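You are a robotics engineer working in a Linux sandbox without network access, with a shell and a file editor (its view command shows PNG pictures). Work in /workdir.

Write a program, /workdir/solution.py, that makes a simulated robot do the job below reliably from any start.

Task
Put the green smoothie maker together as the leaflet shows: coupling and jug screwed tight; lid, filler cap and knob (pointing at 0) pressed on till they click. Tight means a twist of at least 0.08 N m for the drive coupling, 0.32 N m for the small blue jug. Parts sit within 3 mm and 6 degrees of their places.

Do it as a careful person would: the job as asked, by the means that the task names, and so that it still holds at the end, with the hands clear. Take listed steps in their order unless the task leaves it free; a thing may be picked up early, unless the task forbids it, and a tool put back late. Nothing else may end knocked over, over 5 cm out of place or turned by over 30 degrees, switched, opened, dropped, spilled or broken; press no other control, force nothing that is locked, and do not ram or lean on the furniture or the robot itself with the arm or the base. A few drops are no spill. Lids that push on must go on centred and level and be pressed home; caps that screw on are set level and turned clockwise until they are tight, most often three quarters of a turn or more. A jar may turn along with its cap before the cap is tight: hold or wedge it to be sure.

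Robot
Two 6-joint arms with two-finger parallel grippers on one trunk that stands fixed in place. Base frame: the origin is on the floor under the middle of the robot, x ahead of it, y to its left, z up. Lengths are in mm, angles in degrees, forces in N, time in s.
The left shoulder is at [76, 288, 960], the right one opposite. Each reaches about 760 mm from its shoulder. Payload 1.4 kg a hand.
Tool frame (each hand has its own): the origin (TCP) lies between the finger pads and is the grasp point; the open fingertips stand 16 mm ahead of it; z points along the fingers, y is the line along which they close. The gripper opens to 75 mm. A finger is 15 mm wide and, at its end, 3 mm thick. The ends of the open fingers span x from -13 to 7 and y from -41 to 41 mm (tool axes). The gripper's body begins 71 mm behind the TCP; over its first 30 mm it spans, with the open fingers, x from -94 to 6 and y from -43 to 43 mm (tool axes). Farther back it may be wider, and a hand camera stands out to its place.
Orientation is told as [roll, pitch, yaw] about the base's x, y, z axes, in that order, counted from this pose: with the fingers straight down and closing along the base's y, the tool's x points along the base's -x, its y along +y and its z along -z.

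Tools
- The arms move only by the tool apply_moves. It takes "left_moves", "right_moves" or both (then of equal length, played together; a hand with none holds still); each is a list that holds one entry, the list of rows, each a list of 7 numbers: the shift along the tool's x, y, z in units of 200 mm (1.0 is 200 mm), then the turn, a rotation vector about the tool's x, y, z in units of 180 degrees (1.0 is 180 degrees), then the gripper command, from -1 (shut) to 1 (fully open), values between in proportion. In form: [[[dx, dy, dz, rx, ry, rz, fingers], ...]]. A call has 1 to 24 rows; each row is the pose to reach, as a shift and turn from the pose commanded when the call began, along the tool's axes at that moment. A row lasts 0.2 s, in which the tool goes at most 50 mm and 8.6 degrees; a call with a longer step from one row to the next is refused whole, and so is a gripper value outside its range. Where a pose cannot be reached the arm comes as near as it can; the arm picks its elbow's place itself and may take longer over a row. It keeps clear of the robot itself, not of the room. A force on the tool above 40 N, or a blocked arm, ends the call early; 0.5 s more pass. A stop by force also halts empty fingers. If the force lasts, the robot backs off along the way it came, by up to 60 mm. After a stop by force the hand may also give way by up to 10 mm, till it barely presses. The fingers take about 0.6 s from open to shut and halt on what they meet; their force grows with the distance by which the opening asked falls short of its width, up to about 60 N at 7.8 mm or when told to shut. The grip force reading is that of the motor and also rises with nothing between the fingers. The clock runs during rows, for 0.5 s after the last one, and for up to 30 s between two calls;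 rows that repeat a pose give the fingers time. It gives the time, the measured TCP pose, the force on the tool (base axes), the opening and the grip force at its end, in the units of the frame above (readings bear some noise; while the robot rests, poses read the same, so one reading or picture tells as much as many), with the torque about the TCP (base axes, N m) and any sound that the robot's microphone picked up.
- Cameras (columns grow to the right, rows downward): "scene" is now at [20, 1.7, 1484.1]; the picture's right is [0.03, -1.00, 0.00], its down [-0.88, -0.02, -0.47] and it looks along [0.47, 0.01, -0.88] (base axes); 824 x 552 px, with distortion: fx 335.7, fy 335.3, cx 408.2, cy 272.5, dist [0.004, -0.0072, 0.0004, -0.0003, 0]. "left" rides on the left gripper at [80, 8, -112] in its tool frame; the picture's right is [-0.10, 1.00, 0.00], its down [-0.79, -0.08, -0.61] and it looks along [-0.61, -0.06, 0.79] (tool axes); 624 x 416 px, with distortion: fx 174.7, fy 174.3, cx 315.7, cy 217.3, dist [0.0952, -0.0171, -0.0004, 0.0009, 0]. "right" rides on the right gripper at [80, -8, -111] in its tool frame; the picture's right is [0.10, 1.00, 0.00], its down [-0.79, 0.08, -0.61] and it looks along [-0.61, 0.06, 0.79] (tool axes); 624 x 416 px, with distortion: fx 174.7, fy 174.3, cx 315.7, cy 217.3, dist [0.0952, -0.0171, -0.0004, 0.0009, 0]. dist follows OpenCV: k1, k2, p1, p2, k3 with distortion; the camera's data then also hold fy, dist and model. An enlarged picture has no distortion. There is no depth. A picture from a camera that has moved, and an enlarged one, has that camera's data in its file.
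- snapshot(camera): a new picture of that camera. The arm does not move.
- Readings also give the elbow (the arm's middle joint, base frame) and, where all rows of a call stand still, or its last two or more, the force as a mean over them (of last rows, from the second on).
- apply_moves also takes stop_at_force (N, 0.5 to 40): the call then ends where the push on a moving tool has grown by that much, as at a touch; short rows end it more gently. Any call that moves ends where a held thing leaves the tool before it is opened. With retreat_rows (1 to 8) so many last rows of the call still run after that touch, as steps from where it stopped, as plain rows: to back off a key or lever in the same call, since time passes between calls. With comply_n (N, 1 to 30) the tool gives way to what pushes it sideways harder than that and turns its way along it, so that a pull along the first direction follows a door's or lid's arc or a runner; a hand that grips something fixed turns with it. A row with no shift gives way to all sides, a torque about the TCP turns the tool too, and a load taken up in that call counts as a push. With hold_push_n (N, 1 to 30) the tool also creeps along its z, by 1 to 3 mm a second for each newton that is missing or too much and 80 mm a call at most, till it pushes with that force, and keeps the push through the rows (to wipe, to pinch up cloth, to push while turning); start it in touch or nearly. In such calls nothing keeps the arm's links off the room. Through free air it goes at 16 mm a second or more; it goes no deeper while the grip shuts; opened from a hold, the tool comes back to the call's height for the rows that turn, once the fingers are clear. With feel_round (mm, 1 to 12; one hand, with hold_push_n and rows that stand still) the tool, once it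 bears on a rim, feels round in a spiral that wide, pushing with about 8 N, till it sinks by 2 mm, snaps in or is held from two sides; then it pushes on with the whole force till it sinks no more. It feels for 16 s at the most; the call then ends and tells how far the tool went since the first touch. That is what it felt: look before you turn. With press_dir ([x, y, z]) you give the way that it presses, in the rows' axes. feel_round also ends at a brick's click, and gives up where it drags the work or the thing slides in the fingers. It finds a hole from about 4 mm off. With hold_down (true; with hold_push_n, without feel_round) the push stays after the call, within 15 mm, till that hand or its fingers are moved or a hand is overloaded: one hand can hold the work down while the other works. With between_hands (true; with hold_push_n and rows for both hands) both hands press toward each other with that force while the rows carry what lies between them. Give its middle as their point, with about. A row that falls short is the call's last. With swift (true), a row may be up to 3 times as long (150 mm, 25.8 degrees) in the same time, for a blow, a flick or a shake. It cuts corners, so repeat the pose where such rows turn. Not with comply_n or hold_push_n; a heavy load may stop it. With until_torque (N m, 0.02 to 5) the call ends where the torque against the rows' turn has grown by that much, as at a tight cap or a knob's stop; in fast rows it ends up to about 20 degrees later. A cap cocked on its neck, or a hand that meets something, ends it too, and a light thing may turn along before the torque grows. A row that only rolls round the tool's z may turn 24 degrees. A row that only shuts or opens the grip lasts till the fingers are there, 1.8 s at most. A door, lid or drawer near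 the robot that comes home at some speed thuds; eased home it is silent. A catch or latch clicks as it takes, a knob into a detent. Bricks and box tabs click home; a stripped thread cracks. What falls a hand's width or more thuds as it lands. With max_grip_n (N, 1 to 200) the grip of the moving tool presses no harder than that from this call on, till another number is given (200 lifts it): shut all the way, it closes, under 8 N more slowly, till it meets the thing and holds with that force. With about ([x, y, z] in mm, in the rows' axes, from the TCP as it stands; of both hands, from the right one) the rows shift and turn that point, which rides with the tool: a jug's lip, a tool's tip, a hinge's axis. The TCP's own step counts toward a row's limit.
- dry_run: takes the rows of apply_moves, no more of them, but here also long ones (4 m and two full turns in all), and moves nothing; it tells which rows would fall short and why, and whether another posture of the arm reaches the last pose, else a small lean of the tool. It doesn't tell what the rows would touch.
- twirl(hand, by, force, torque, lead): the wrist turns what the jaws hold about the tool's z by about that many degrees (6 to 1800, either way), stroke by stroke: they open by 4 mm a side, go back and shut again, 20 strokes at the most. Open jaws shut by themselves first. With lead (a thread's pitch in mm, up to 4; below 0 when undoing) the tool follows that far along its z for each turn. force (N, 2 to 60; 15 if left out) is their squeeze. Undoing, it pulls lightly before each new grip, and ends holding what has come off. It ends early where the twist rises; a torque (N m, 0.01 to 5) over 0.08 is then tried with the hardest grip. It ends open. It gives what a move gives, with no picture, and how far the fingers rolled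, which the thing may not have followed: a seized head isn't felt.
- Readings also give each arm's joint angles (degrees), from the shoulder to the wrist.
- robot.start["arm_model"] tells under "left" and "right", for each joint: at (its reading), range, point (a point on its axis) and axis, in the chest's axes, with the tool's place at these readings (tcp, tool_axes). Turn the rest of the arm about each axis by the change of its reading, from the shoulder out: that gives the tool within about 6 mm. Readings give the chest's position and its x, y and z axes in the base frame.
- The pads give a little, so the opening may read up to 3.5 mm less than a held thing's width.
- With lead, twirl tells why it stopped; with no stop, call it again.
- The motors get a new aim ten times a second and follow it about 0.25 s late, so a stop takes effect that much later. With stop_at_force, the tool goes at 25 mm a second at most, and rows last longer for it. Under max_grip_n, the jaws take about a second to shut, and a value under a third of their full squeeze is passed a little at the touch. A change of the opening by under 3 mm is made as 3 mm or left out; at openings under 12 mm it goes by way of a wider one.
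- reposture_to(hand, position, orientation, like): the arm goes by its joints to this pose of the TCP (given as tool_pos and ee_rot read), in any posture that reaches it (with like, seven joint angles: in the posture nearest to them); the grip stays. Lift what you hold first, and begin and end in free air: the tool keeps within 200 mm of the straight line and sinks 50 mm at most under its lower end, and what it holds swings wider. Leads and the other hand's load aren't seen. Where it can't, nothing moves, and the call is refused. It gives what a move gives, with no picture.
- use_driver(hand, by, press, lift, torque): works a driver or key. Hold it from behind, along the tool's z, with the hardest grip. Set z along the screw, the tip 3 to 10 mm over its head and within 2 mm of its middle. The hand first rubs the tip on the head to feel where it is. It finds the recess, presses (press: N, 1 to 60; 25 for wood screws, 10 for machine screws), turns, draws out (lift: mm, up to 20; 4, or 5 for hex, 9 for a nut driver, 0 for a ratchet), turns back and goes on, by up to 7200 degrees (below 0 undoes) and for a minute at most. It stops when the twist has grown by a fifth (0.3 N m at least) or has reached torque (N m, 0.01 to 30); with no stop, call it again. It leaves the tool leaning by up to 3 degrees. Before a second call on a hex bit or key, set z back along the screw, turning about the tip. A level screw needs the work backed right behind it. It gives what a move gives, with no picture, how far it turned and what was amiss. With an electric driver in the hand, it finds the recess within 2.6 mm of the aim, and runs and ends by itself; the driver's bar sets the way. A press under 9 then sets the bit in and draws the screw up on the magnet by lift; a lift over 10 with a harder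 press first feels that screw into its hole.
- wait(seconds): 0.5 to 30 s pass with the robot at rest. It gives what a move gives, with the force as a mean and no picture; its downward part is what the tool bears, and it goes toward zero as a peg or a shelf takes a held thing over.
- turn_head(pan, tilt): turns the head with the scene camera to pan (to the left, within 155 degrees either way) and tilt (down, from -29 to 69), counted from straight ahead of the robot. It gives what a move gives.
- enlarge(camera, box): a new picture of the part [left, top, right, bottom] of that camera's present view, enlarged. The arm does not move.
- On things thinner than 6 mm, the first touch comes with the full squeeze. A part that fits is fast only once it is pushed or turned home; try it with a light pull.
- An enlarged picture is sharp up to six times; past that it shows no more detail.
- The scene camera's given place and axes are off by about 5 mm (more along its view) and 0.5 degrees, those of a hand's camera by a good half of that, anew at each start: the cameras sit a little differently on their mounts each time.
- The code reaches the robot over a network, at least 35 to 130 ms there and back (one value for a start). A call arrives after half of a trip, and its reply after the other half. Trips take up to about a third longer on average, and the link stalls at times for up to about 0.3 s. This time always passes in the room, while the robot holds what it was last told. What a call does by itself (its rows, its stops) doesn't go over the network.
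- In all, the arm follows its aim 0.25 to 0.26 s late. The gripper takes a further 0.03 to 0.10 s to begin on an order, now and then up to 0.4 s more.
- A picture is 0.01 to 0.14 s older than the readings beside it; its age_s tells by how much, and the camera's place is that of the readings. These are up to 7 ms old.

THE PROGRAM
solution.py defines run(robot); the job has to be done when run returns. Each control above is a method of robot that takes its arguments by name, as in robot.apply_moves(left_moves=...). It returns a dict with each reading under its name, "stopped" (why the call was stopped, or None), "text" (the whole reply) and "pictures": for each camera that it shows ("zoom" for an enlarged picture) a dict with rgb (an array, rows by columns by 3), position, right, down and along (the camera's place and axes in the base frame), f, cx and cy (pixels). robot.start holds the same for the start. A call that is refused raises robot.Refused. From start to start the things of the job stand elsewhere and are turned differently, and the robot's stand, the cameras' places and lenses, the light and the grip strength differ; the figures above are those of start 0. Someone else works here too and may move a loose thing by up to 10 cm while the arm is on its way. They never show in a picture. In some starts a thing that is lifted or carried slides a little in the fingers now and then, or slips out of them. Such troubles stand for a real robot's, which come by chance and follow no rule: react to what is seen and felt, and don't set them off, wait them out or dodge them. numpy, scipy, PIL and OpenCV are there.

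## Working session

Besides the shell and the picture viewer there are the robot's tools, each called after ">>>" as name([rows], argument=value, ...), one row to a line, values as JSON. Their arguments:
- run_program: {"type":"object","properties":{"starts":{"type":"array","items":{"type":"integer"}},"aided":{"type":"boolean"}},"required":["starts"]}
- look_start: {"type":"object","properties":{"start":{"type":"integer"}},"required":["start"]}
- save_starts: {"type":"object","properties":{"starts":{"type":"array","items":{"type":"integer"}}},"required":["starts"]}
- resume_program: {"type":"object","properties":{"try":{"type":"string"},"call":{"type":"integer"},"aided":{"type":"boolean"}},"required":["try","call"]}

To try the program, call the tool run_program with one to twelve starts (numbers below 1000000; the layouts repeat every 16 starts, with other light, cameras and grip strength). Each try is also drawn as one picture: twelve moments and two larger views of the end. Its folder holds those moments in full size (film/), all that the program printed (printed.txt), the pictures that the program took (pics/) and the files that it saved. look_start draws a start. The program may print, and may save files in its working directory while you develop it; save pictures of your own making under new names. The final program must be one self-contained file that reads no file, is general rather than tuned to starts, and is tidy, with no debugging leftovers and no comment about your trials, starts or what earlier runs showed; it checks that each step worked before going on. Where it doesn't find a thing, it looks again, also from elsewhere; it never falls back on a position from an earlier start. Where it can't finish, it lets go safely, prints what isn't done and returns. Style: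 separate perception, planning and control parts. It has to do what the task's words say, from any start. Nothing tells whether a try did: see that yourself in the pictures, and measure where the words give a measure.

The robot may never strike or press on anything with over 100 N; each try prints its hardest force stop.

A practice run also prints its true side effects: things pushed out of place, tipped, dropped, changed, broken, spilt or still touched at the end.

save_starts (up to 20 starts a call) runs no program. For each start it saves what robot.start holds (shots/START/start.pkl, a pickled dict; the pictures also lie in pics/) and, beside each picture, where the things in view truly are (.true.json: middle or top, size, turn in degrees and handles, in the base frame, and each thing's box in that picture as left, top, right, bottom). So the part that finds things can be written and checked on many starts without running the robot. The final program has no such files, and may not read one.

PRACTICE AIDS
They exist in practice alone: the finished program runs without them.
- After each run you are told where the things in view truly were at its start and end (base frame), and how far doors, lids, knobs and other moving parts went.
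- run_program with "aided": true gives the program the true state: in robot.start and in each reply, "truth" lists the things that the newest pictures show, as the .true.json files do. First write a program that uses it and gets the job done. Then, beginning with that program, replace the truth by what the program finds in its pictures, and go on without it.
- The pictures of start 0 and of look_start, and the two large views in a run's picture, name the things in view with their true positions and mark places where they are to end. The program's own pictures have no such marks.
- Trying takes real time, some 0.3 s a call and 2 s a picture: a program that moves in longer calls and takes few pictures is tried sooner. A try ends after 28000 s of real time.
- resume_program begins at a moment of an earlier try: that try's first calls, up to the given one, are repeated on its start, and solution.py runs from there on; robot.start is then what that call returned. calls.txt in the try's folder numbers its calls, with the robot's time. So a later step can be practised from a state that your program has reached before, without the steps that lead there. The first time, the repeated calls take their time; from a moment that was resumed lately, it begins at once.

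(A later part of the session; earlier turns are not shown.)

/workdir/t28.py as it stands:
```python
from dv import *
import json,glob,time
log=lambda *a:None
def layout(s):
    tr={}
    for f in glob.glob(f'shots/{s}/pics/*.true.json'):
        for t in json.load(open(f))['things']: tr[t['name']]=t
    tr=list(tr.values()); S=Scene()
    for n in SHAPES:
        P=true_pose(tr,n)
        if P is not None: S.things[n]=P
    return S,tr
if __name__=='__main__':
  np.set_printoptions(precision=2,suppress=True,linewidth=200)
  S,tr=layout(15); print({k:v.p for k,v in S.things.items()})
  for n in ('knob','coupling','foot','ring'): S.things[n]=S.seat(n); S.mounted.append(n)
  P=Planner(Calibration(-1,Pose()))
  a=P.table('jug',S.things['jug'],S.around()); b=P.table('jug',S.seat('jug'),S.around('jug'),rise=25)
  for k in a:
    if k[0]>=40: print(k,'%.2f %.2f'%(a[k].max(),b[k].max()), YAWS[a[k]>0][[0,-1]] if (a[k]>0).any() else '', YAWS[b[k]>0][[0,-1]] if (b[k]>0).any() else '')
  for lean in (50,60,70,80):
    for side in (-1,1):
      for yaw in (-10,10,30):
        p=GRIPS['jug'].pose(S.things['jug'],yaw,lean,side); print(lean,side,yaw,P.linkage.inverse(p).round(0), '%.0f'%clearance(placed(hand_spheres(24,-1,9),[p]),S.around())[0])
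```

```bash
cd /workdir && cat src/b_models.py src/b_parts.py src/c_fit.py
```

```text
# =============================================================================
# Part models. A part's frame has its origin in the middle of its underside.
# =============================================================================


def box_edges(low, high):
    corners = [np.where([i, j, k], high, low) for i in (0, 1) for j in (0, 1) for k in (0, 1)]
    return [(a, b) for n, a in enumerate(corners) for b in corners[n + 1:] if np.count_nonzero(a != b) == 1]


def fillet(r, z, size):
    """Profile points of a rounded upper outer edge."""
    return [(r - size + size * np.cos(a), z - size + size * np.sin(a)) for a in np.radians([0, 30, 60, 90])]


def rounded_edges(low, high, radius):
    """The edges of a box with rounded edges, as rods that show only toward the outside."""
    middle = np.add(low, high) / 2
    return [(a, b, radius, np.sign(np.round((a + b) / 2 - middle, 3)))
            for a, b in box_edges(np.add(low, radius), np.subtract(high, radius))]


def stroke(points, width):
    """Both borders of a painted line."""
    points = np.array(points, float)
    sides = width / 2 * unit(np.cross(np.diff(points, axis=0), UP))
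    return [(a + k * s, b + k * s) for a, b, s in zip(points, points[1:], sides) for k in (-1, 1)]


class Shape:
    """A solid of revolution with boxes and round rods, and the lines that a picture shows of it.

    The profile runs counter-clockwise in the (r, z) plane; a third entry marks an edge that
    shows even where it is no outline. Outlines are used between the heights in `outline`.
    """

    CELL = 0.25

    def __init__(self, profile, boxes=(), cuts=(), rods=(), lines=(), outline=(-1, 999), clear=False, spacing=2.0):
        self.profile = np.array([p[:2] for p in profile], float)
        self.rods = [(np.array(a, float), np.array(b, float), r, unit(rest[0]) if rest else None) for a, b, r, *rest in rods]
        self.sharp = [len(p) > 2 for p in profile]
        self.boxes = [np.array(b, float) for b in boxes]
        self.cuts = [np.array(b, float) for b in cuts]
        self.lines = [np.array(line, float) for line in lines]
        self.outline, self.clear, self.spacing = outline, clear, spacing
        self.radius, self.height = self.profile.max(axis=0)
        step = np.roll(self.profile, -1, axis=0) - self.profile
        self.normals = unit(step[:, ::-1] * [1, -1])
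        section = np.zeros((int(self.height / self.CELL) + 20, int(self.radius / self.CELL) + 10), np.uint8)
        mirrored = np.where(self.profile[:, :1] > 0, self.profile, self.profile - [2, 0])
        cv2.fillPoly(section, [np.round(mirrored / self.CELL + [0, 9]).astype(np.int32)], 1)
        self.distance = self.CELL * (cv2.distanceTransform(1 - section, cv2.DIST_L2, 3) - cv2.distanceTransform(section, cv2.DIST_L2, 3))

    @staticmethod
    def _in_box(points, box, grow):
        return np.all((points > box[0] - grow) & (points < box[1] + grow), axis=-1)

    def contains(self, points, grow):
        rows, cols = self.distance.shape
        r = np.clip(np.hypot(points[..., 0], points[..., 1]) / self.CELL, 0, cols - 1).astype(int)
        z = np.clip(points[..., 2] / self.CELL + 9.5, 0, rows - 1).astype(int)
        inside = (self.distance[z, r] < grow) & (not self.clear)
        for box in self.cuts:
            inside &= ~self._in_box(points, box, -grow)
        for box in self.boxes:
            inside |= self._in_box(points, box, grow)
        return inside

    def _rims(self, eye):
        for i, (r, z) in enumerate(self.profile):
            if r < 1 or not self.outline[0] <= z <= self.outline[1]:
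                continue
            a = np.linspace(0, 2 * np.pi, max(16, int(2 * np.pi * r / self.spacing)), endpoint=False)
            out = np.stack([np.cos(a), np.sin(a), 0 * a], axis=1)
            points = r * out + z * UP
            facing = [np.sum((n[0] * out + n[1] * UP) * (eye - points), axis=1) > 0
                      for n in (self.normals[i - 1], self.normals[i])]
            keep = facing[0] != facing[1]
            if self.sharp[i]:
                keep |= facing[0] | self.clear
            for box in self.cuts:
                keep &= ~self._in_box(points, box, 1.0)
            yield points[keep], np.cross(UP, out[keep])

    def _flanks(self, eye):
        for (r0, z0), (r1, z1), (nr, nz) in zip(self.profile, np.roll(self.profile, -1, axis=0), self.normals):
            if nr < 0.2 or z0 < self.outline[0] or z1 > self.outline[1]:
                continue
            cosine = (nr * r0 - nz * (eye[2] - z0)) / (nr * np.hypot(eye[0], eye[1]) + 1e-9)
            if abs(cosine) < 1:
                for side in (-1, 1):
                    out = heading(bearing(eye) + side * np.degrees(np.arccos(cosine)))
                    yield r0 * out + z0 * UP, r1 * out + z1 * UP

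    def _rod_sides(self, eye):
        for a, b, radius, outward in self.rods:
            across = unit(np.cross(b - a, eye - a))
            for side in (across, -across):
                if outward is None or side @ outward > 0.7:
                    yield a + radius * side, b + radius * side

    def edges(self, eye, marks=False):
        """Points and tangents of the edges that may show from the eye; with marks, those that tell the yaw."""
        parts = [np.zeros((2, 0, 3))] if marks else list(self._rims(eye))
        for a, b in [*(() if marks else self._flanks(eye)), *self._rod_sides(eye), *self.lines]:
            count = int(round(np.linalg.norm(b - a) / self.spacing))
            share = (np.arange(count)[:, None] + 0.5) / max(count, 1)
            parts.append((a + share * (b - a), np.tile(unit(b - a), (count, 1))))
        return np.vstack([p for p, _ in parts]), np.vstack([t for _, t in parts])


class Stack:
    """Several shapes at fixed poses, taken as one."""

    def __init__(self, members):
        self.members = members
        self.radius = max(shape.radius for shape, _ in members)
        self.height = max(shape.height + pose.p[2] for shape, pose in members)

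    def contains(self, points, grow):
        return np.any([shape.contains(pose.inv @ points, grow) for shape, pose in self.members], axis=0)

    def edges(self, eye, marks=False):
        found = [(pose, *shape.edges(pose.inv @ eye, marks)) for shape, pose in self.members]
        return np.vstack([pose @ p for pose, p, _ in found]), np.vstack([t @ pose.R.T for pose, _, t in found])


class Fingers:
    """The gripper as a solid in the tool's frame; it hides what lies behind it."""

    def __init__(self, opening):
        self.half = opening / 2

    def contains(self, points, grow):
        x, y, z = points[..., 0], np.abs(points[..., 1]), points[..., 2]
        back = 16 - z
        finger = (back > -2) & (back < 90) & (x < 9) & (x > -5 - 0.9 * back)
        finger &= (y > self.half - grow / 2) & (y < self.half + 5 + 0.42 * back)
        return finger | ((z < -68) & (z > -220) & (x < 9) & (x > -97) & (y < 48))


def finger_outlines(opening):
    """The edges of both fingertips as the hand's camera sees them, in the tool's frame."""
    outline = np.array([(7, 19, -38), (7, 7.6, -10.85), (7, 2.9, 16), (7, 0, 16), (-4.7, 0, 16), (-24.1, 0, -8)])
    sides = [(outline + [0, opening / 2, 0]) * [1, side, 1] for side in (-1, 1)]
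    return Shape([(0, 0), (0.5, 0), (0, 0.5)], lines=[line for side in sides for line in zip(side, side[1:])], spacing=1.0)


TABLE, TRAY = 740.0, 744.0
COLLAR_FLOOR, COLLAR_TOP, COLLAR_IN, COLLAR_OUT, SLOT = 92.75, 104.0, 36.0, 45.0, 7.75
SHAFT = np.array([94.0, 0.0, 34.5])
FOOT_FLOOR = 19.4
DIGITS = (
    [[(0, 5.1), (-1.7, 4.6), (-2.8, 3.3), (-3.35, 1.2), (-3.35, -1.2), (-2.8, -3.3), (-1.7, -4.6), (0, -5.1), (1.7, -4.6),
      (2.8, -3.3), (3.35, -1.2), (3.35, 1.2), (2.8, 3.3), (1.7, 4.6)],
     [(0, 3.6), (-1.1, 3), (-1.5, 1.2), (-1.5, -1.2), (-1.1, -3), (0, -3.6), (1.1, -3), (1.5, -1.2), (1.5, 1.2), (1.1, 3)]],
    [[(1, 5.05), (-0.8, 5.05), (-3.3, 3.4), (-3.3, 1.9), (-0.85, 3.4), (-0.85, -3.55), (-3.35, -3.55), (-3.35, -5.05),
      (3.35, -5.05), (3.35, -3.55), (1, -3.55)]],
    [[(2, 4.7), (0, 5.1), (-2.2, 4.4), (-3.3, 2.4), (-1.5, 2.2), (-0.9, 3.3), (0.3, 3.6), (1.3, 3.1), (1.5, 2), (0.8, 0.8),
      (-2.9, -2.9), (-3.45, -3.8), (-3.45, -5.05), (3.45, -5.05), (3.45, -3.55), (-1.3, -3.55), (2.3, -0.1), (3.2, 1.4), (3.2, 3.2)]],
    [[(0, 5.05), (-2.3, 4.3), (-3.3, 2.5), (-1.5, 2.3), (-0.6, 3.5), (1, 3.3), (1.4, 1.8), (0.5, 0.9), (-1, 0.8), (-1, -0.7),
      (1.1, -1), (1.7, -2.2), (1, -3.3), (-0.8, -3.3), (-1.7, -2.1), (-3.5, -2.3), (-2.3, -4.4), (0, -5.05), (2.3, -4.5),
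      (3.5, -2.9), (3.3, -1.2), (1.6, 0.1), (3, 1.2), (3.3, 3), (2.2, 4.5)]])


def base_shape():
    """The motor base: x points from the collar to the panel, the slots and the "0" lie along y."""
    lines = []
    for end in (-1, 1):
        for side in (-SLOT, SLOT):
            a, b = (np.array([side, end * np.sqrt(r * r - SLOT * SLOT), COLLAR_TOP]) for r in (COLLAR_IN, COLLAR_OUT))
            down = (COLLAR_FLOOR - COLLAR_TOP) * UP
            lines += [(a, b), (a, a + down), (b, b + down)]
    for number, outlines in enumerate(DIGITS):
        middle = SHAFT + [-0.5, -0.25, 0] + 26.2 * heading(45 * number - 90)
        for outline in outlines:
            points = [middle + [-v, u, 0] for u, v in outline]
            lines += zip(points, points[1:] + points[:1])
    rods = [rod for rod in rounded_edges((50, -44.15, 2.8), (135, 44.15, SHAFT[2]), 6.2) if rod[3][0] >= 0]
    rods += [(SHAFT, SHAFT + 7.5 * UP, 3), (COLLAR_FLOOR * UP, (COLLAR_FLOOR + 6.3) * UP, 3)]
    profile = [(0, 4), (63, 4), (61, 40), (51, COLLAR_FLOOR - 3), (48, COLLAR_FLOOR), (COLLAR_OUT, COLLAR_FLOOR, 1),
               (COLLAR_OUT, COLLAR_TOP, 1), (COLLAR_IN, COLLAR_TOP, 1), (COLLAR_IN, COLLAR_FLOOR, 1), (0, COLLAR_FLOOR)]
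    return Shape(profile, boxes=[[(40, -42.5, 4.5), (133.4, 42.5, 33)]], rods=rods, lines=lines, spacing=1.8,
                 cuts=[[(-SLOT, -50, COLLAR_FLOOR), (SLOT, 50, COLLAR_TOP + 2)]], outline=(COLLAR_FLOOR - 0.1, 999))


LUGS = [[(33, -6.5, 0.4), (45.25, 6.5, 10.1)], [(-45.25, -6.5, 0.4), (-33, 6.5, 10.1)]]
HANDLE = [((57, 0, 131.5), (78, 0, 129.7), 7), ((91.2, 0, 118), (87.2, 0, 74), 7), ((78, 0, 64.8), (52, 0, 55.3), 7)]
JUG_WALL = Shape([(26, 0), (30, 0), (30, 10), (42.4, 29.5), (55, 127), (55, 144), (54.9, 146), (40.4, 29.5), (26, 9)],
                 rods=HANDLE, clear=True, spacing=3, outline=(-1, 145))
JUG_BEAD = Shape([(54 + 1.3 * np.cos(a), 148.5 + 1.3 * np.sin(a)) for a in np.radians(range(-165, 180, 30))], spacing=2.5)
SHAPES = {
    "base": base_shape(),
    "knob": Shape([(0, 0.2), (15.95, 0.2), *fillet(15.95, 18, 3.25), (0, 18)], lines=stroke([(3, 0, 18.3), (15, 0, 18.3)], 3),
                  spacing=1.2),
    "coupling": Shape([(3.7, 0.3), (14.67, 0.3), (14.67, 9.3, 1), (3.7, 9.3, 1)], spacing=1.2),
    "foot": Shape([(0, 0.4), (34.87, 0.4), (34.87, 31.5, 1), (31.9, 31.5), (30.65, 30.2, 1), (30.65, FOOT_FLOOR, 1), (0, FOOT_FLOOR)],
                  boxes=LUGS, lines=[edge for lug in LUGS for edge in box_edges(*lug)]),
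    "ring": Shape([(23, 0.55), (29.5, 0.55), (29.5, 3.45, 1), (23, 3.45, 1)], spacing=1.5),
    "jug": Stack([(JUG_WALL, Pose()), (JUG_BEAD, Pose())]),
    "lid": Shape([(0, 0), (49.5, 0), (49.5, 10.5), (58, 10.5), (58, 15, 1), (26, 15), (26, 30, 1), (20, 30, 1), (18, 28),
                  (18, 10), (0, 10)], spacing=2.5),
    "cap": Shape([(0, 0), (16.5, 0), (16.5, 7.5), (22, 7.5), *fillet(22, 28, 4.5), (0, 28)], spacing=1.5),
}
MARKED = ("base", "knob", "foot", "jug")


class Seat:
    """Where a part ends on its host, and how far above that it first meets the host.

    While it goes in, the camera watches a thing, in the spheres (x, y, z, radius) given after its name. A part with a period fits only at
    turns that are multiples of it; one with a tip goes in leaning by that angle, far side first.
    """

    def __init__(self, host, pose, entry, watch, period=0, tip=0):
        self.host, self.pose, self.entry, self.watch, self.period, self.tip = host, pose, entry, watch, period, tip


COLLAR = ("base", (0, 0, 100, 52))
SEATS = {
    "knob": Seat("base", upright(SHAFT, -90), 8.3, ("base", (104, 0, 36, 48)), period=360),
    "coupling": Seat("base", upright((COLLAR_FLOOR - 0.5) * UP), 7.8, COLLAR),
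    "foot": Seat("base", upright((COLLAR_FLOOR - 0.5) * UP, 90), 11.75, COLLAR, period=180),
    "ring": Seat("foot", upright(FOOT_FLOOR * UP), 12.2, COLLAR, tip=10),
    "jug": Seat("foot", upright((FOOT_FLOOR + 3.6) * UP), 8.6, COLLAR),
    "lid": Seat("jug", upright(139.5 * UP), 10.5, ("jug",)),
    "cap": Seat("lid", upright(22.5 * UP), 7.5, ("lid",)),
}

# =============================================================================
# Perception: pictures and model fitting
# =============================================================================


def camera_pose(picture):
    axes = np.array([picture["right"], picture["down"], picture["along"]]).T
    return Pose(picture["position"], Rotation.from_matrix(axes).as_matrix())


class View:
    """A picture without distortion and the pose of the camera that took it."""

    def __init__(self, picture, pose=None):
        self.f = float(picture["f"])
        self.centre = np.array([picture["cx"], picture["cy"]], float)
        self.rgb = np.ascontiguousarray(picture["rgb"])
        if picture.get("dist") is not None:
            lens = np.array([[self.f, 0, self.centre[0]], [0, picture["fy"], self.centre[1]], [0, 0, 1]])
            ideal = np.array([[self.f, 0, self.centre[0]], [0, self.f, self.centre[1]], [0, 0, 1]])
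            self.rgb = cv2.undistort(self.rgb, lens, np.array(picture["dist"], float), None, ideal)
        self.pose = pose or camera_pose(picture)
        self.size = np.array(self.rgb.shape[1::-1])
        self._tone = None
        self._grain = {}

    def project(self, points):
        q = self.pose.inv @ points
        return q[..., :2] / np.maximum(q[..., 2:], 1e-3) * self.f + self.centre

    def ray(self, pixels):
        flat = (np.asarray(pixels, float) - self.centre) / self.f
        return unit(np.concatenate([flat, np.ones(flat.shape[:-1] + (1,))], axis=-1) @ self.pose.R.T)

    def on_level(self, pixels, z):
        ray = self.ray(pixels)
        return self.pose.p + ray * (z - self.pose.p[2]) / np.minimum(ray[..., 2:], -1e-3)

    def scale(self, point):
        """Pixels per millimetre at a point."""
        return self.f / max((self.pose.inv @ point)[2], 10.0)

    def shows(self, pixels, border=2):
        return np.all((pixels > border) & (pixels < self.size - 1 - border), axis=-1)

    @property
    def tone(self):
        """Brightness and two colour differences, on a scale that evens out the exposure."""
        if self._tone is None:
            level = np.log(cv2.GaussianBlur(self.rgb.astype(np.float32), (0, 0), 0.9) + 25)
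            mix = np.array([[0.3, 0.5, 0.2], [1.0, -1.0, 0.0], [0.4, 0.4, -0.8]], np.float32)
            self._tone = level @ mix.T
        return self._tone

    def grain(self, shrink):
        """The direction of the edges as a double-angle field, in a picture so many times smaller."""
        if shrink not in self._grain:
            tone = cv2.GaussianBlur(self.tone, (0, 0), 0.5 * shrink)[::shrink, ::shrink]
            gx, gy = (cv2.Sobel(tone, cv2.CV_32F, *d) / 8 for d in ((1, 0), (0, 1)))
            power = (gx * gx + gy * gy).sum(axis=2) + 0.012 ** 2
            field = np.dstack([(gx * gx - gy * gy).sum(axis=2), (2 * gx * gy).sum(axis=2)]) / power[..., None]
            self._grain[shrink] = cv2.GaussianBlur(field, (0, 0), 0.7)
        return self._grain[shrink]


def sample(image, pixels):
    flat = np.asarray(pixels, np.float32).reshape(len(pixels), -1, 2)
    values = cv2.remap(image, flat, None, cv2.INTER_LINEAR, borderMode=cv2.BORDER_REPLICATE)
    return values.reshape(np.shape(pixels)[:-1] + image.shape[2:])


def hidden(points, eye, solids, grow):
    """Which points are hidden from the eye by any of the (solid, pose) pairs, grown by so many mm."""
    steps = np.concatenate([np.arange(1.0, 20), np.arange(20, 130, 2.5)])
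    path = points[:, None] + unit(eye - points)[:, None] * steps[:, None]
    covered = np.zeros(len(points), bool)
    for solid, pose in solids:
        covered |= solid.contains(pose.inv @ path, grow).any(axis=1)
    return covered


def visible_edges(view, shape, pose, others=(), marks=False):
    points, tangents = shape.edges(pose.inv @ view.pose.p, marks)
    near = view.shows(view.project(pose @ points), -100)
    points, tangents = points[near], tangents[near]
    keep = ~(hidden(pose @ points, view.pose.p, [(shape, pose)], -0.6) | hidden(pose @ points, view.pose.p, others, 0.6))
    return points[keep], tangents[keep]


def edge_pixels(view, pose, points, tangents):
    pixels = view.project(pose @ points)
    along = unit(view.project(pose @ (points + 0.1 * tangents)) - pixels)
    return pixels, along[:, ::-1] * [1, -1]


def double_angle(normals):
    return np.stack([normals[:, 0] ** 2 - normals[:, 1] ** 2, 2 * normals[:, 0] * normals[:, 1]], axis=1)


def best_yaw(view, shape, pose, turns, others, doubt=0.1):
    """The pose turned about its axis by that one of turns which fits the shape's marks best; wide turns meet doubt."""
    shrink = int(np.clip(round(0.5 * view.scale(pose.p)), 1, 4))
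    scores = []
    for turn in turns:
        turned = pose @ upright((0, 0, 0), turn)
        pixels, normals = edge_pixels(view, turned, *visible_edges(view, shape, turned, others, marks=True))
        agreement = np.sum(sample(view.grain(shrink), pixels / shrink) * double_angle(normals), axis=1) if len(pixels) else []
        scores.append(np.sum(agreement * view.shows(pixels)) / (len(pixels) + 10) - doubt * (abs(turn) > 15))
    return pose @ upright((0, 0, 0), turns[np.argmax(scores)])


def pointer_yaw(view, pose):
    """The knob's pose, turned to where its top is reddest."""
    turns = np.arange(0, 360, 2)
    spokes = circle(1.0, len(turns))[:, None] * np.arange(5.0, 15)[:, None] + SHAPES["knob"].height * UP
    redness = gaussian_filter1d(sample(view.tone, view.project(pose @ spokes))[..., 1].mean(axis=1), 3, mode="wrap")
    return pose @ upright((0, 0, 0), turns[redness.argmax()] * (redness.max() > np.median(redness) + 0.08))


def match_template(view, pixels, normals, reach, shrink):
    """The best shift (pixels, within reach) of a set of edges over the picture, and its score."""
    field = view.grain(shrink)
    span = int(np.ceil(reach / shrink))
    cells = np.round(pixels / shrink).astype(int)
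    low, high = cells.min(axis=0), cells.max(axis=0)
    template = np.zeros((high[1] - low[1] + 1, high[0] - low[0] + 1, 2), np.float32)
    np.add.at(template, (cells[:, 1] - low[1], cells[:, 0] - low[0]), double_angle(normals) / len(pixels))
    size = tuple(int(v) for v in high - low + 1 + 2 * span)
    move = np.float32([[1, 0, span - low[0]], [0, 1, span - low[1]]])
    scores = cv2.matchTemplate(cv2.warpAffine(field, move, size), template, cv2.TM_CCORR)
    _, best, _, where = cv2.minMaxLoc(scores)
    return (np.array(where) - span) * shrink, best


def search(view, shape, guesses, reach, others=(), level=False):
    """Slides each guessed pose over the picture by up to reach mm; gives (score, pose), best first.

    With level, the pose keeps its height; otherwise it keeps its distance from the camera.
    """
    found = []
    for pose in guesses:
        points, tangents = visible_edges(view, shape, pose, others)
        if len(points) < 12:
            continue
        middle = pose @ points.mean(axis=0)
        scale = view.scale(middle)
        pixels, normals = edge_pixels(view, pose, points, tangents)
        shrink = int(np.clip(round(scale * max(0.7, shape.radius / 45)), 1, 6))
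        shift, score = match_template(view, pixels, normals, min(reach * scale, 400), shrink)
        pixel = view.project(middle) + shift
        if level:
            moved = view.on_level(pixel, middle[2])
        else:
            ray = view.ray(pixel)
            moved = view.pose.p + ray * (view.f / scale) / (ray @ view.pose.R[:, 2])
        found.append((score, pose.shifted(moved - middle)))
    return sorted(found, key=lambda item: -item[0])


def nearest_edges(view, pixels, normals, spread):
    """For each model edge: the offset (pixels) to the likeliest picture edge, and its weight."""
    reach = int(np.ceil(2.5 * spread)) + 2
    offsets = np.arange(-reach, reach + 1.0)
    along = normals[:, ::-1] * [-1, 1]
    grid = (pixels[:, None, None] + offsets[:, None, None] * normals[:, None, None]
            + np.array([-2.0, 0.0, 2.0])[:, None] * along[:, None, None])
    profile = sample(view.tone, grid).mean(axis=2)
    slope = np.linalg.norm(profile[:, 2:] - profile[:, :-2], axis=2) / 2
    plain = slope * np.exp(profile[:, 1:-1, 0])
    left, middle, right = plain[:, :-2], plain[:, 1:-1], plain[:, 2:]
    position = offsets[2:-2] + np.clip(0.5 * (left - right) / np.minimum(left - 2 * middle + right, -1e-9), -0.5, 0.5)
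    slope = slope[:, 1:-1]
    strength = np.where((middle >= left) & (middle > right), slope ** 2 / (slope ** 2 + 0.02 ** 2), 0)
    merit = strength * slope ** 0.3 * np.exp(-0.5 * (position / (1.5 * spread)) ** 2)
    rows, best = np.arange(len(pixels)), merit.argmax(axis=1)
    return position[rows, best], strength[rows, best] * view.shows(pixels, 3)


class Fit:
    """A fitted pose, the share of the model's edges that the picture bears out, and its information."""

    def __init__(self, pose, quality, count, information):
        self.pose, self.quality, self.count, self.information = pose, quality, count, information


def refine(view, shape, pose, others=(), prior=None, slack=(20, 20, 20, 4, 4, 10), start=1.5):
    """Fits a pose to the picture's edges, starting within about `start` mm of them.

    The pose is drawn toward the prior with the given slack (mm and degrees, in the prior's axes).
    """
    prior = prior or pose
    axes = np.kron(np.eye(2), prior.R)
    stiffness = axes @ np.diag(1 / np.array(slack, float) ** 2) @ axes.T
    scale = view.scale(pose.p)
    floor = max(0.8, 0.2 * scale)
    information = np.zeros((6, 6))
    for turn, spread in enumerate(np.geomspace(max(start * scale, 1.5 * floor), floor, 9)):
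        if turn % 3 == 0:
            points, tangents = visible_edges(view, shape, pose, others)
        if len(points) < 12:
            return Fit(pose, 0.0, 0, information)
        pixels, normals = edge_pixels(view, pose, points, tangents)
        offset, strength = nearest_edges(view, pixels, normals, min(spread, 25))
        local = view.pose.inv @ (pose @ points)
        depth = np.maximum(local[:, 2:], 10)
        toward = np.hstack([normals, -np.sum(normals * local[:, :2] / depth, axis=1, keepdims=True)])
        toward = (view.f / depth * toward) @ view.pose.R.T
        jacobian = np.hstack([toward, np.radians(np.cross(points @ pose.R.T, toward))])
        away = np.concatenate([pose.p - prior.p, rot_vector(pose.R @ prior.R.T)])
        step = np.zeros(6)
        for _ in range(3):
            weight = strength / (1 + ((offset - jacobian @ step) / spread) ** 2) ** 2 / (3 * spread) ** 2
            information = jacobian.T @ (weight[:, None] * jacobian)
            step = np.linalg.solve(information + stiffness, jacobian.T @ (weight * offset) - stiffness @ away)
        pose = Pose(pose.p + step[:3], rot(step[3:]) @ pose.R)
    inside = view.shows(pixels, 3)
    close = np.abs(offset - jacobian @ step) < 1.6 * floor
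    quality = np.sum(close * np.minimum(1, 2.5 * strength)) / max(inside.sum(), 0.6 * len(inside))
    return Fit(pose, quality, int(inside.sum()), information)
```

```bash
cd /workdir && cat src/d_calib.py src/e_survey.py harness.py dev_run.py
```

```text
def settle_fit(view, shape, pose, others, slack, sweep):
    """Refines a rough pose, trying the yaws within sweep on the way."""
    rough = refine(view, shape, pose, others, slack=slack, start=1.5 + shape.radius / 25).pose
    if sweep:
        turns = np.arange(-sweep, sweep + 1, 1.5 if sweep < 20 else 3)
        rough = pointer_yaw(view, rough) if shape is SHAPES["knob"] else best_yaw(view, shape, rough, turns, others)
        pose = pose @ upright((0, 0, 0), wrap(rough.yaw - pose.yaw))
    return refine(view, shape, rough, others, prior=pose, slack=slack, start=1.2)


def locate(view, shape, guesses, reach, others=(), slack=(20, 20, 2, 1, 1, 15), level=True, sweep=0, enough=0.85):
    """The best fit that a search round the guessed poses leads to."""
    best = Fit(guesses[0], 0.0, 0, np.zeros((6, 6)))
    for _, pose in search(view, shape, guesses, reach, others, level)[:4]:
        best = max(best, settle_fit(view, shape, pose, others, slack, sweep), key=lambda fit: fit.quality)
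        if best.quality > enough:
            break
    return best


def variants(view, pose, middle, depth, tilt, yaw=0):
    """The pose, nearer and farther along the line of sight, tipped to and from the camera, and turned."""
    point = pose @ middle
    ahead = unit(point - view.pose.p)
    return [pose.turned(a * unit(np.cross(ahead, UP)) + b * UP, point).shifted(d * ahead)
            for d in np.linspace(-depth, depth, 1 + 2 * int(np.ceil(depth / 10))) for a in sorted({-tilt, 0, tilt}) for b in sorted({-yaw, 0, yaw})]


# =============================================================================
# Perception: where a hand and its camera truly are
# =============================================================================


class Calibration:
    """An arm's joint offsets and camera mount, from what its camera saw of its fingers and of the base.

    The values are six joint offsets, a turn of the mount and a rise of the whole arm.
    """

    PRIOR = np.array([1.5] * 3 + [3.0] * 3 + [0.3] * 3 + [2.0])
    LANDMARK_PRIOR = np.array([25.0, 25.0, 8.0])
    NOISE = np.array([0.6] * 3 + [0.25] * 3)

    def __init__(self, side, mount):
        self.side, self.mount = side, mount
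        self.values = np.zeros(10)
        self.linkage = Linkage(side)
        self.middle = self.linkage.inverse(Pose([420, 260 * side, 850], tool_axes(0, 0)))
        self.sightings = []
        self.landmarks = []

    @property
    def offsets(self):
        return self.values[:6]

    def _linkage(self, values):
        """The true linkage: in the middle of its reach the offsets turn the tool but hardly shift it."""
        linkage = Linkage(self.side)
        linkage.root += linkage.forward(self.middle).p - linkage.forward(self.middle + values[:6]).p + values[9] * UP
        return linkage

    def _camera(self, joints, linkage, values):
        return linkage.forward(joints + values[:6]) @ Pose(R=rot(values[6:9])) @ self.mount

    def tool(self, joints):
        return self.linkage.forward(joints + self.offsets)

    def camera(self, joints):
        return self._camera(joints, self.linkage, self.values)

    def fit_mount(self, view, opening):
        """Corrects the camera's place on the hand by the fingertips; tells whether they were clear to see."""
        tool = view.pose @ self.mount.inv
        fit = locate(view, finger_outlines(opening), variants(view, tool, (0, 0, 0), 6, 0), 14,
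                     slack=(5, 5, 5, 0.3, 0.3, 0.3), level=False)
        if fit.quality > 0.85:
            self.mount = fit.pose.inv @ view.pose
        return fit.quality > 0.85

    def add_landmark(self, expected):
        """Begins a series of sightings of the base, which stands near that pose."""
        self.landmarks.append([upright([*expected.p[:2], TABLE], expected.yaw), np.zeros(3)])

    def landmark(self, index=-1, shift=None):
        expected, known = self.landmarks[index]
        x, y, yaw = known if shift is None else shift
        return upright(expected.p + [x, y, 0], expected.yaw + yaw)

    def note(self, view, fit):
        """Adds a sighting of the last landmark; the one that then fits worst is dropped if it is far off."""
        spread = np.linalg.inv(fit.information + 1e-4 * np.eye(6)) + np.diag(self.NOISE ** 2)
        self.sightings.append((len(self.landmarks) - 1, view.joints, view.pose.inv @ fit.pose,
                               np.linalg.inv(np.linalg.cholesky(spread))))
        misfits = self._solve()
        if len(misfits) > 2 and misfits.max() > 4.5:
            del self.sightings[misfits.argmax()]
            self._solve()

    def _solve(self):
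        def residuals(values):
            shifts, linkage = values[10:].reshape(-1, 3), self._linkage(values)
            parts = [values[:10] / self.PRIOR, (shifts / self.LANDMARK_PRIOR).ravel()]
            for index, joints, seen, whiten in self.sightings:
                pose, place = self._camera(joints, linkage, values) @ seen, self.landmark(index, shifts[index])
                misfit = whiten @ np.concatenate([pose.p - place.p, rot_vector(pose.R @ place.R.T)])
                parts.append(misfit / (1 + misfit @ misfit / 9) ** 0.25)
            return np.concatenate(parts)

        start = np.concatenate([self.values] + [shift for _, shift in self.landmarks])
        result = least_squares(residuals, start, ftol=1e-4)
        self.values = result.x[:10]
        self.linkage = self._linkage(self.values)
        for landmark, shift in zip(self.landmarks, result.x[10:].reshape(-1, 3)):
            landmark[1] = shift
        misfits = np.linalg.norm(result.fun[len(start):].reshape(-1, 6), axis=1)
        log('cal', self.values, fp(self.landmark()), misfits)  # dev
        return misfits


# =============================================================================
# Perception: keeping track of the things
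# =============================================================================


def extent(name):
    """Spheres (x, y, z, radius) that hold what is to be seen of a thing."""
    shape = SHAPES[name]
    special = {"base": [(0, 0, 98, 55), (96, 0, 25, 58)], "foot": [(0, 0, 14, 47)],
               "jug": [(0, 0, 135, 62), (0, 0, 20, 46), (85, 0, 100, 35)]}
    return special.get(name, [(0, 0, shape.height / 2, 1.15 * shape.radius)])


class Scene:
    """Where the things stand, which of them are mounted on the base and fastened there, and where one sits in a hand."""

    SURE = 0.62

    def __init__(self):
        self.things = {"table": Pose(), "mounting plate": Pose()}
        self.mounted = ["base"]
        self.fastened = set()
        self.held = {}
        self.places, self.sides = [], {}
        self.worktop = None

    def around(self, *leaving_out):
        return {name: pose for name, pose in self.things.items() if name not in leaving_out and name not in self.held}

    def seat(self, name, turn=0.0):
        return self.things[SEATS[name].host] @ SEATS[name].pose @ upright((0, 0, 0), turn)

    def shape(self, name, whole):
        """A thing's shape; the whole base takes in what is mounted on it."""
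        if name != "base" or not whole or len(self.mounted) == 1:
            return SHAPES[name]
        return Stack([(SHAPES[other], self.things[name].inv @ self.things[other]) for other in self.mounted])

    def update(self, name, pose):
        """Notes a thing's pose; what is mounted moves along."""
        old = self.things.get(name)
        if name in self.mounted and old:
            change = pose @ old.inv if name == "base" else Pose(pose.p - old.p)
            self.things.update({other: change @ self.things[other] for other in self.mounted})
        self.things[name] = pose

    def discover(self, name, pose):
        """Notes a thing that was seen from afar, standing on the worktop."""
        self.update(name, upright([*pose.p[:2], level_of(name)], pose.yaw))
        self.places.append(pose.p)
        self.sides[name] = np.sign(pose.p[1])

    def on_worktop(self, name):
        return self.things[name].p[2] < TRAY + 20

    def unmount(self, name, found):
        """Notes that a part is not on its seat but at that pose as seen from there, or at an unknown place."""
        self.mounted.remove(name)
        del self.things[name]
        if found:
            self.things[name] = self.seat(name) @ found

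    def dropped(self, name, pose):
        """Notes that a part has left the fingers at that pose: it lies below, on its host or on the worktop."""
        seat = self.seat(name)
        over_host = np.linalg.norm((pose.p - seat.p)[:2]) < 25 and pose.p[2] > seat.p[2] - 5
        self.things[name] = upright([*pose.p[:2], min(seat.p[2] + 4, pose.p[2]) if over_host else level_of(name)], pose.yaw)

    def screens(self, arm, name):
        """What may hide a thing from a hand's camera."""
        near = [(SHAPES[other], pose) for other, pose in self.around(name).items()
                if other in SHAPES and other != "jug" and np.linalg.norm((pose.p - arm.pose.p)[:2]) < 170]
        held = [(SHAPES[other], arm.pose @ pose) for other, pose in self.held.items() if other != name]
        return [(Fingers(arm.width + 2 * (arm.opening == 0)), arm.pose), *near, *held]

    def expected(self, arm, name):
        return arm.pose @ self.held[name] if name in self.held else self.things[name]

    def sight(self, arm, name, *spheres, reach=8.0, tilt=1.5):
        """Fits a thing in the hand's picture, within reach (mm) and tilt of where it is thought to be."""
        shape, spheres = SHAPES[name], np.array(spheres or extent(name), float)
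        view = arm.look(self.expected(arm, name) @ spheres[:, :3], spheres[:, 3] + reach)
        guess, others = self.expected(arm, name), self.screens(arm, name)
        slack = (4 + reach / 2,) * 3 + (tilt, tilt, 8)
        sweep = {"base": (0, 15), "knob": (15, 15), "foot": (15, 90), "jug": (15, 180)}.get(name, (0, 0))[reach > 22]

        def merit(fit):
            return fit.quality - 0.08 * np.linalg.norm((fit.pose.p - guess.p) * [1, 1, 2]) / max(reach, 10)

        guesses = variants(view, guess, spheres[0, :3], min(reach, 20), 4 * (tilt > 2) * max(1, tilt / 5), 8 * (sweep > 0))
        if tilt > 2 and name == "jug":
            guesses += [guess.turned(4 * heading(a), guess @ spheres[0, :3]) for a in range(0, 360, 60)]
        fit = settle_fit(view, shape, guess, others, slack, sweep)
        for tries, span, level in (([guess], reach, name not in self.held and tilt < 5), (guesses, reach + 8, False)):
            if merit(fit) < (0.83 if reach > 8 or tries is not guesses else 0.7):
                fit = max(fit, locate(view, shape, tries, span, others, slack, level, sweep), key=merit)
        show(view, [(shape, fit.pose)], '%s %.2f' % (name, fit.quality), others)  # dev
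        log('held' if name in self.held else 'look', name, fp(fit.pose), 'q %.2f' % fit.quality, fit.count, 'moved', fit.pose.p - guess.p, 'true', arm.robot.tinfo(name))  # dev
        return view, fit

    def inspect(self, arm, name, *spheres, reach=8.0, tilt=1.5):
        """Finds a thing anew, standing or in the hand, and gives its pose; a doubtful sighting is taken again."""
        _, fit = self.sight(arm, name, *spheres, reach=reach, tilt=tilt)
        if fit.quality < self.SURE or fit.pose.gap(self.expected(arm, name))[0] > reach:
            arm.rest()
            _, fit = self.sight(arm, name, *spheres, reach=reach + 6, tilt=2 * tilt)
        if fit.quality < self.SURE:
            raise Trouble(f"the {name} is not where it was")
        if name in self.held:
            self.held[name] = arm.pose.inv @ fit.pose
        else:
            self.update(name, fit.pose)
        return fit.pose


# =============================================================================
# Perception: finding the things on the table
# =============================================================================

# How a thing stands out from what is round it (brightness, red against green, yellow against blue), where on it
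# that shows, at which radii round that point, and at which radius its surroundings lie. The knob is known by its pointer.
LOOKS = {
    "base": ((0.0, -0.22, 0.0), (0, 0, 30), (20, 45), 105),
    "jug": ((-0.05, -0.12, -0.19), (0, 0, 85), (15, 38), 98),
    "lid": ((-0.9, 0.0, 0.0), (0, 0, 15), (25, 48), 80),
    "cap": ((0.15, 0.11, 0.66), (0, 0, 20), (6, 15), 40),
    "ring": ((-0.2, 0.45, 0.22), (0, 0, 8), (26,), 46),
    "foot": ((-0.45, -0.05, -0.05), (0, 0, 22), (14, 28), 58),
    "coupling": ((-0.72, 0.0, 0.0), (0, 0, 7), (6, 10), 26),
    "knob": ((-0.12, 0.12, 0.06), (9, 0, 18), (1.2,), 7),
}
WORKTOP = np.stack(np.meshgrid(np.arange(140, 880, 3.0), np.arange(-570, 570, 3.0), TRAY, indexing="ij"), axis=-1)[:, :, 0]
WITHIN_REACH = np.any([np.linalg.norm((WORKTOP - Linkage(side).root)[..., :2], axis=-1) < 790 for side in (-1, 1)], axis=0)


def tones_round(view, points, radii):
    """The picture's tones on level circles round the points."""
    return np.array([sample(view.tone, view.project(points + offset)) for radius in radii for offset in circle(radius)])


def likeness(view, name, points):
    """How much the colours at the points, against those nearly all round them, are a thing's; about 1 at best."""
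    colour, _, radii, outside = LOOKS[name]
    weights = np.array([1.0, 3.0, 2.5], np.float32)
    contrasts = (tones_round(view, points, radii).mean(axis=0) - tones_round(view, points, [outside])) * weights
    colour = colour * weights / np.sum((colour * weights) ** 2)
    along = np.sort(contrasts @ colour, axis=0)[2]
    across = np.linalg.norm(np.cross(np.median(contrasts, axis=0), colour), axis=-1)
    return (np.minimum(along, 1 + 0.1 * np.tanh(along - 1)) - across / np.maximum(along, 1)) * view.shows(view.project(points))


def likely_places(view, name):
    """The places on the worktop that look most like a thing, best first."""
    _, middle, radii, outside = LOOKS[name]
    score = np.maximum(likeness(view, name, WORKTOP + middle[2] * UP), 0).astype(np.float32)
    score = cv2.GaussianBlur(score, (0, 0), (outside - radii[-1]) / 12) * WITHIN_REACH
    span = 2 * int(SHAPES[name].radius / 3) + 1
    peaks = (score == cv2.dilate(score, np.ones((span, span)))) & (score > 0.1)
    return WORKTOP[peaks][np.argsort(-score[peaks])]


def level_of(name):
    return {"base": TABLE, "ring": TRAY + 7}.get(name, TRAY)


def verify(view, name, shape, place):
    """The best fit of a thing that stands near a place; it counts for nothing where the colours are wrong."""
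    guess = upright([*place[:2], level_of(name)])
    fit = locate(view, shape, [guess], 20 + 1.2 * shape.radius, slack=(20, 20, 4, 1, 1, 15), sweep=180 * (name in MARKED))
    return fit.quality * (likeness(view, name, fit.pose @ [LOOKS[name][1]])[0] > 0), fit.pose


def find(eye, view, name, shape, known):
    """A thing's pose, or None, from enlargements of the likely places in an eye's view that no known thing takes up."""
    def taken(point):
        return any(np.linalg.norm((point - pose.p)[:2]) < SHAPES[other].radius + 8 for other, pose in known.items())

    needed = np.interp(shape.radius, [16, 22, 50], [0.72, 0.6, 0.45])
    best = (needed, None)
    for place in [place for place in likely_places(view, name) if not taken(place)][:8]:
        close = eye.look(place + shape.height / 2 * UP, {"base": 135, "jug": 105}.get(name, 1.5 * shape.radius + 15) + shape.height / 4)
        quality, pose = verify(close, name, shape, place)
        show(close, [(shape, pose)], 'find%s %.2f' % (name, quality), flip=False)  # dev
        log('find', name, place[:2], fp(pose), 'q %.2f' % quality, 'true', eye.robot.tinfo(name))  # dev
        if quality > best[0] and not taken(pose.p):
            best = (quality, pose)
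        if best[0] > needed + 0.1:
            break
    return best[1]


def steepness(tone):
    return np.linalg.norm(np.dstack([cv2.Sobel(tone, cv2.CV_32F, *way) / 8 for way in ((1, 0), (0, 1))]), axis=2)


class Worktop:
    """Tells from the head's view where nothing lies. The base and soft shadows count as bare table."""

    def __init__(self, view, base):
        self.view = view
        sharp = steepness(view.tone) - steepness(cv2.GaussianBlur(view.tone, (0, 0), 2.5))
        self.cluttered = cv2.morphologyEx(cv2.dilate(np.float32(sharp > 0.016), np.ones((3, 3))), cv2.MORPH_CLOSE, np.ones((5, 5)))
        redness = cv2.GaussianBlur(view.tone[..., 1], (0, 0), 2)
        beside = sample(redness, view.project(base @ circle(85, 36)))
        table = np.median(beside[beside > np.percentile(beside, 75) - 0.09])
        covered = np.maximum(self.cluttered, redness > table + 0.045)
        tower = np.vstack([circle(75, 36), circle(72, 36) + 45 * UP, circle(58, 36) + 125 * UP])
        panel = [corner for edge in box_edges((0, -56, 0), (148, 56, 40)) for corner in edge]
        for solid in (tower, panel):
            cv2.fillConvexPoly(covered, cv2.convexHull(np.round(view.project(base @ solid)).astype(np.int32)), 0)
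        self.covered = cv2.morphologyEx(covered, cv2.MORPH_OPEN, np.ones((2 * int(7 * view.scale(base.p)) + 1,) * 2))

    def plain(self, points):
        return sample(self.cluttered, self.view.project(points)) < 0.5

    def bare(self, points):
        return sample(self.covered, self.view.project(points)) < 0.5


def survey(head, scene):
    """Finds the base, with what is mounted on it, and the parts on the worktop; what isn't seen stays as it was."""
    view, seen = head.glance(), {}
    for name in LOOKS:
        if name not in scene.things or scene.on_worktop(name):
            pose = find(head, view, name, scene.shape(name, whole=True), seen)
            if pose:
                seen[name] = pose
                scene.discover(name, pose)
    if "base" in seen:
        view.pose = view.pose.shifted(scene.things["base"].p - seen["base"].p)
        scene.worktop = Worktop(view, scene.things["base"])
    return seen


# ---- development harness ----
import pickle, time, os, sys, traceback
np.set_printoptions(precision=1, suppress=True, linewidth=200)
KEY = dict(knob='knob', coupling='coupling', ring='ring', foot='foot', base='base', cap='cap', lid='lid', jug='blue')
def true_pose(tr, n):
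    t = [t for t in tr if KEY[n] in t['name']]
    if not t: return None
    t = t[0]; p = np.array(t['centre']); p[2] = t['foot_top_z'][0]
    if n == 'base': return upright(p, t['yaw'] - 90) @ Pose([-35.5, 0, 0])
    if n == 'jug': return upright(p, t['yaw'] + 180) @ Pose([-21.5, 0, 0])
    if n == 'knob': return upright(p, t['yaw'] + 180)
    return upright(p, t['yaw'])
LOG = [None]
def log(*a):
    if LOG[0] is None: LOG[0] = open('log.txt', 'w')
    print(*a, file=LOG[0], flush=True)
def fp(P):
    return 'None' if P is None else '%s yaw %.1f tilt %.1f' % (P.p, P.yaw, P.tilt)
SKIP = ('time', 'left_', 'right_', 'chest', 'head', 'left j', 'right j', 'truth', 'stops so far')
class Logged:
    def __init__(s, robot, n=0):
        s.r = robot; s.start = robot.start; s.Refused = robot.Refused; s.n = n; s.truth = {}; s.note(robot.start); s.t = robot.start['time']
    def note(s, r):
        for t in r.get('truth') or []:
            s.truth[t['name']] = t
    def true(s, n): return true_pose(list(s.truth.values()), n)
    def tinfo(s, n):
        t = [t for t in s.truth.values() if KEY[n] in t['name']]
        return '%s %s tilt %s' % (n, fp(s.true(n))[:-9], t[0]['tilt']) if t else n + ' ?'
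    def __getattr__(s, name):
        f = getattr(s.r, name)
        def call(**kw):
            s.n += 1
            r = f(**kw); s.note(r); s.t = r.get('time', s.t)
            if name in ('enlarge', 'snapshot', 'dry_run'): return r
            hands = [h for h in ('left', 'right') if h + '_moves' in kw or kw.get('hand') == h]
            o = {k: (np.round(v, 2).tolist() if isinstance(v, list) else v) for k, v in kw.items() if not k.endswith('_moves')}
            extra = [l for l in r['text'].split('\n') if l.strip() and not l.startswith(SKIP)]
            log('  #%d t%.1f %s %s' % (s.n, s.t, name[:5], o or ''), *['%s rows %d p%s F%s T%s w%.1f/%.0f' % (h[0], len(kw.get(h + '_moves', [[]])[0]), np.array(r[h + '_tool_pos']), np.array(r[h + '_wrist_force']), r[h + '_torque'], r[h + '_grip_width'], r[h + '_gripper_force']) for h in hands], ' | '.join(extra)[:260])
            return r
        return call
NPIC = [0]
def show(view, items, tag, others=(), flip=True):
    im = ((view.rgb[..., ::-1] / 255.) ** .7 * 255).astype(np.uint8).copy()
    for sh, pose in items:
        p, t = visible_edges(view, sh, pose, others)
        for u in view.project(pose @ p):
            if abs(u).max() < 5000: cv2.circle(im, tuple(np.round(u * 16).astype(int)), 12, (255, 0, 255), -1, cv2.LINE_AA, 4)
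    if flip: im = cv2.rotate(im, cv2.ROTATE_180)
    NPIC[0] += 1; cv2.putText(im, '%d %s' % (NPIC[0], tag), (4, 16), 0, .55, (0, 255, 255), 1)
    os.makedirs('dbg', exist_ok=True)
    nm = lambda sh: next((k for k in SHAPES if SHAPES[k] is sh), getattr(sh, 'half', 0) * 2)
    pickle.dump(dict(f=view.f, c=view.centre, png=cv2.imencode('.png', view.rgb)[1], cam=(view.pose.p, view.pose.R), items=[(nm(a), b.p, b.R) for a, b in items], others=[(nm(a), b.p, b.R) for a, b in others]), open('dbg/%03d_%s.pkl' % (NPIC[0], tag.split()[0]), 'wb'))
    cv2.imwrite('dbg/%03d_%s.jpg' % (NPIC[0], tag.split()[0]), im)

def report(H, seat, tag):
    name = H.part; P = H.part_pose; p = Pose(P.p - seat.p, P.R @ seat.R.T); sp = SEATS[name]; rb = H.arm.robot
    t, h = rb.true(name), rb.true(sp.host)
    log(tag, name, 'est', fp(p), '| true', None if t is None or h is None else t.p - (h @ sp.pose).p, rb.tinfo(name)[-18:])

def run(robot):
    Job(Logged(robot)).run()
```

```bash
cd /workdir; cat lg.sh lv.sh ed.py t40.py; ls runs | tail -30
```

```text
#!/bin/bash
# lg.sh run pattern [width] : log from first match on
awk "/$2/{f=1} f" runs/$1/log.txt | sed -e 's/np.float64//g; s/np.int64//g; s/array//g; s/  */ /g; s/\[ /[/g; s/apply l rows/L/; s/apply r rows/R/' | cut -c1-${3:-170}
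#!/bin/bash
# lv.sh run 'regex' [width] : numbered matching lines
grep -nE "$2" runs/$1/log.txt | sed -e 's/np.float64//g; s/np.int64//g; s/array//g; s/  */ /g; s/\[ /[/g; s/apply l rows/L/; s/apply r rows/R/; s/yaw /y/g; s/tilt /t/g; s/\. / /g; s/\.\]/]/g' | cut -c1-${3:-160}
def sub(f,a,b,n=1):
    f=f if '/' in f else '/workdir/src/'+f+'.py'
    s=open(f).read(); assert s.count(a)>=1,(f,a); assert n==0 or s.count(a)==1,('ambiguous',f,a); open(f,'w').write(s.replace(a,b))
def cut(f,a,b,new):
    "replace from the line starting with a up to (not including) b"
    f='/workdir/src/'+f+'.py'; s=open(f).read(); i=s.index(a); j=s.index(b,i+len(a)) if b else len(s); open(f,'w').write(s[:i]+new+s[j:])
from t28 import *
import sys,re
np.set_printoptions(precision=1,suppress=True,linewidth=200)
def scene_run(d,last=False):
    S=Scene(); L=open(d+'/log.txt').read().split('\n'); idx=[i for i,l in enumerate(L) if 'turn_' in l]
    calls=[l.split() for l in open(d+'/calls.txt')]
    for i in (idx if last else idx[:1]):
        n=int(L[i].split()[0][1:])
        for l in L[i+1:]:
            if not l.startswith('find'): break
            nm=l.split()[1]; p=np.array([float(x) for x in re.findall(r'\[(.*?)\]',l)[1].split()]); q=float(l.split(' q ')[1].split()[0]); yaw=float(l.split('yaw')[1].split()[0])
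            if q>0.7 or q>.45 and nm=='jug':
                S.discover(nm,upright(p,yaw))
                if nm=='base': pb=p
    fs=sorted(glob.glob(d+'/pics/*_scene.png')); k=int(os.path.basename(fs[-1] if last else [f for f in fs if not os.path.basename(f).startswith('000')][0])[:3])
    f=[f for f in sorted(glob.glob(d+'/pics/*_zoom.png')) if int(os.path.basename(f).split('_')[0])>k][0]; v=View(load(f))
    v.pose=v.pose.shifted(S.things['base'].p-pb)
    S.worktop=Worktop(v,S.things['base']); return S,v
if __name__=='__main__':
  ims=[]
  for d in sorted(glob.glob('runs/024_*'))+sorted(glob.glob('runs/021_*')):
    S,v=scene_run(d); w=handier_way(S); b=S.things['base']; print(int(d.split('start')[1])%16,b.p[:2],None if w is None else (b.p+w)[:2],end=' | ')
    im=v.rgb[...,::-1].copy(); W=WORKTOP.reshape(-1,3)-4*UP; W=W[np.linalg.norm(W-b.p,axis=1)<260]
    for u in v.project(W[~S.worktop.bare(W)]).astype(int): cv2.circle(im,tuple(u),0,(255,0,255),-1)
    for P,c in ((b.shifted(w if w is not None else 0),(255,0,0)),):
        for u in v.project(P@np.vstack([circle(63,40),[(135,y,0) for y in range(-44,45,4)]])).astype(int): cv2.circle(im,tuple(u),1,c,-1)
    u=v.project(b.p).astype(int); ims.append(np.pad(im,((200,200),(300,300),(0,0)))[u[1]+140:u[1]+370,u[0]+170:u[0]+430])
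  cv2.imwrite('/tmp/m.png',np.vstack([np.hstack(ims[i:i+6]) for i in range(0,24,6)]))
019_start15
019_start5
019_start9
020_start5
021_start100
021_start101
021_start102
021_start103
021_start104
021_start105
021_start106
021_start107
021_start96
021_start97
021_start98
021_start99
022_start10
023_start10
024_start112
024_start113
024_start114
024_start115
024_start116
024_start117
024_start118
024_start119
024_start120
024_start121
024_start126
024_start127
```

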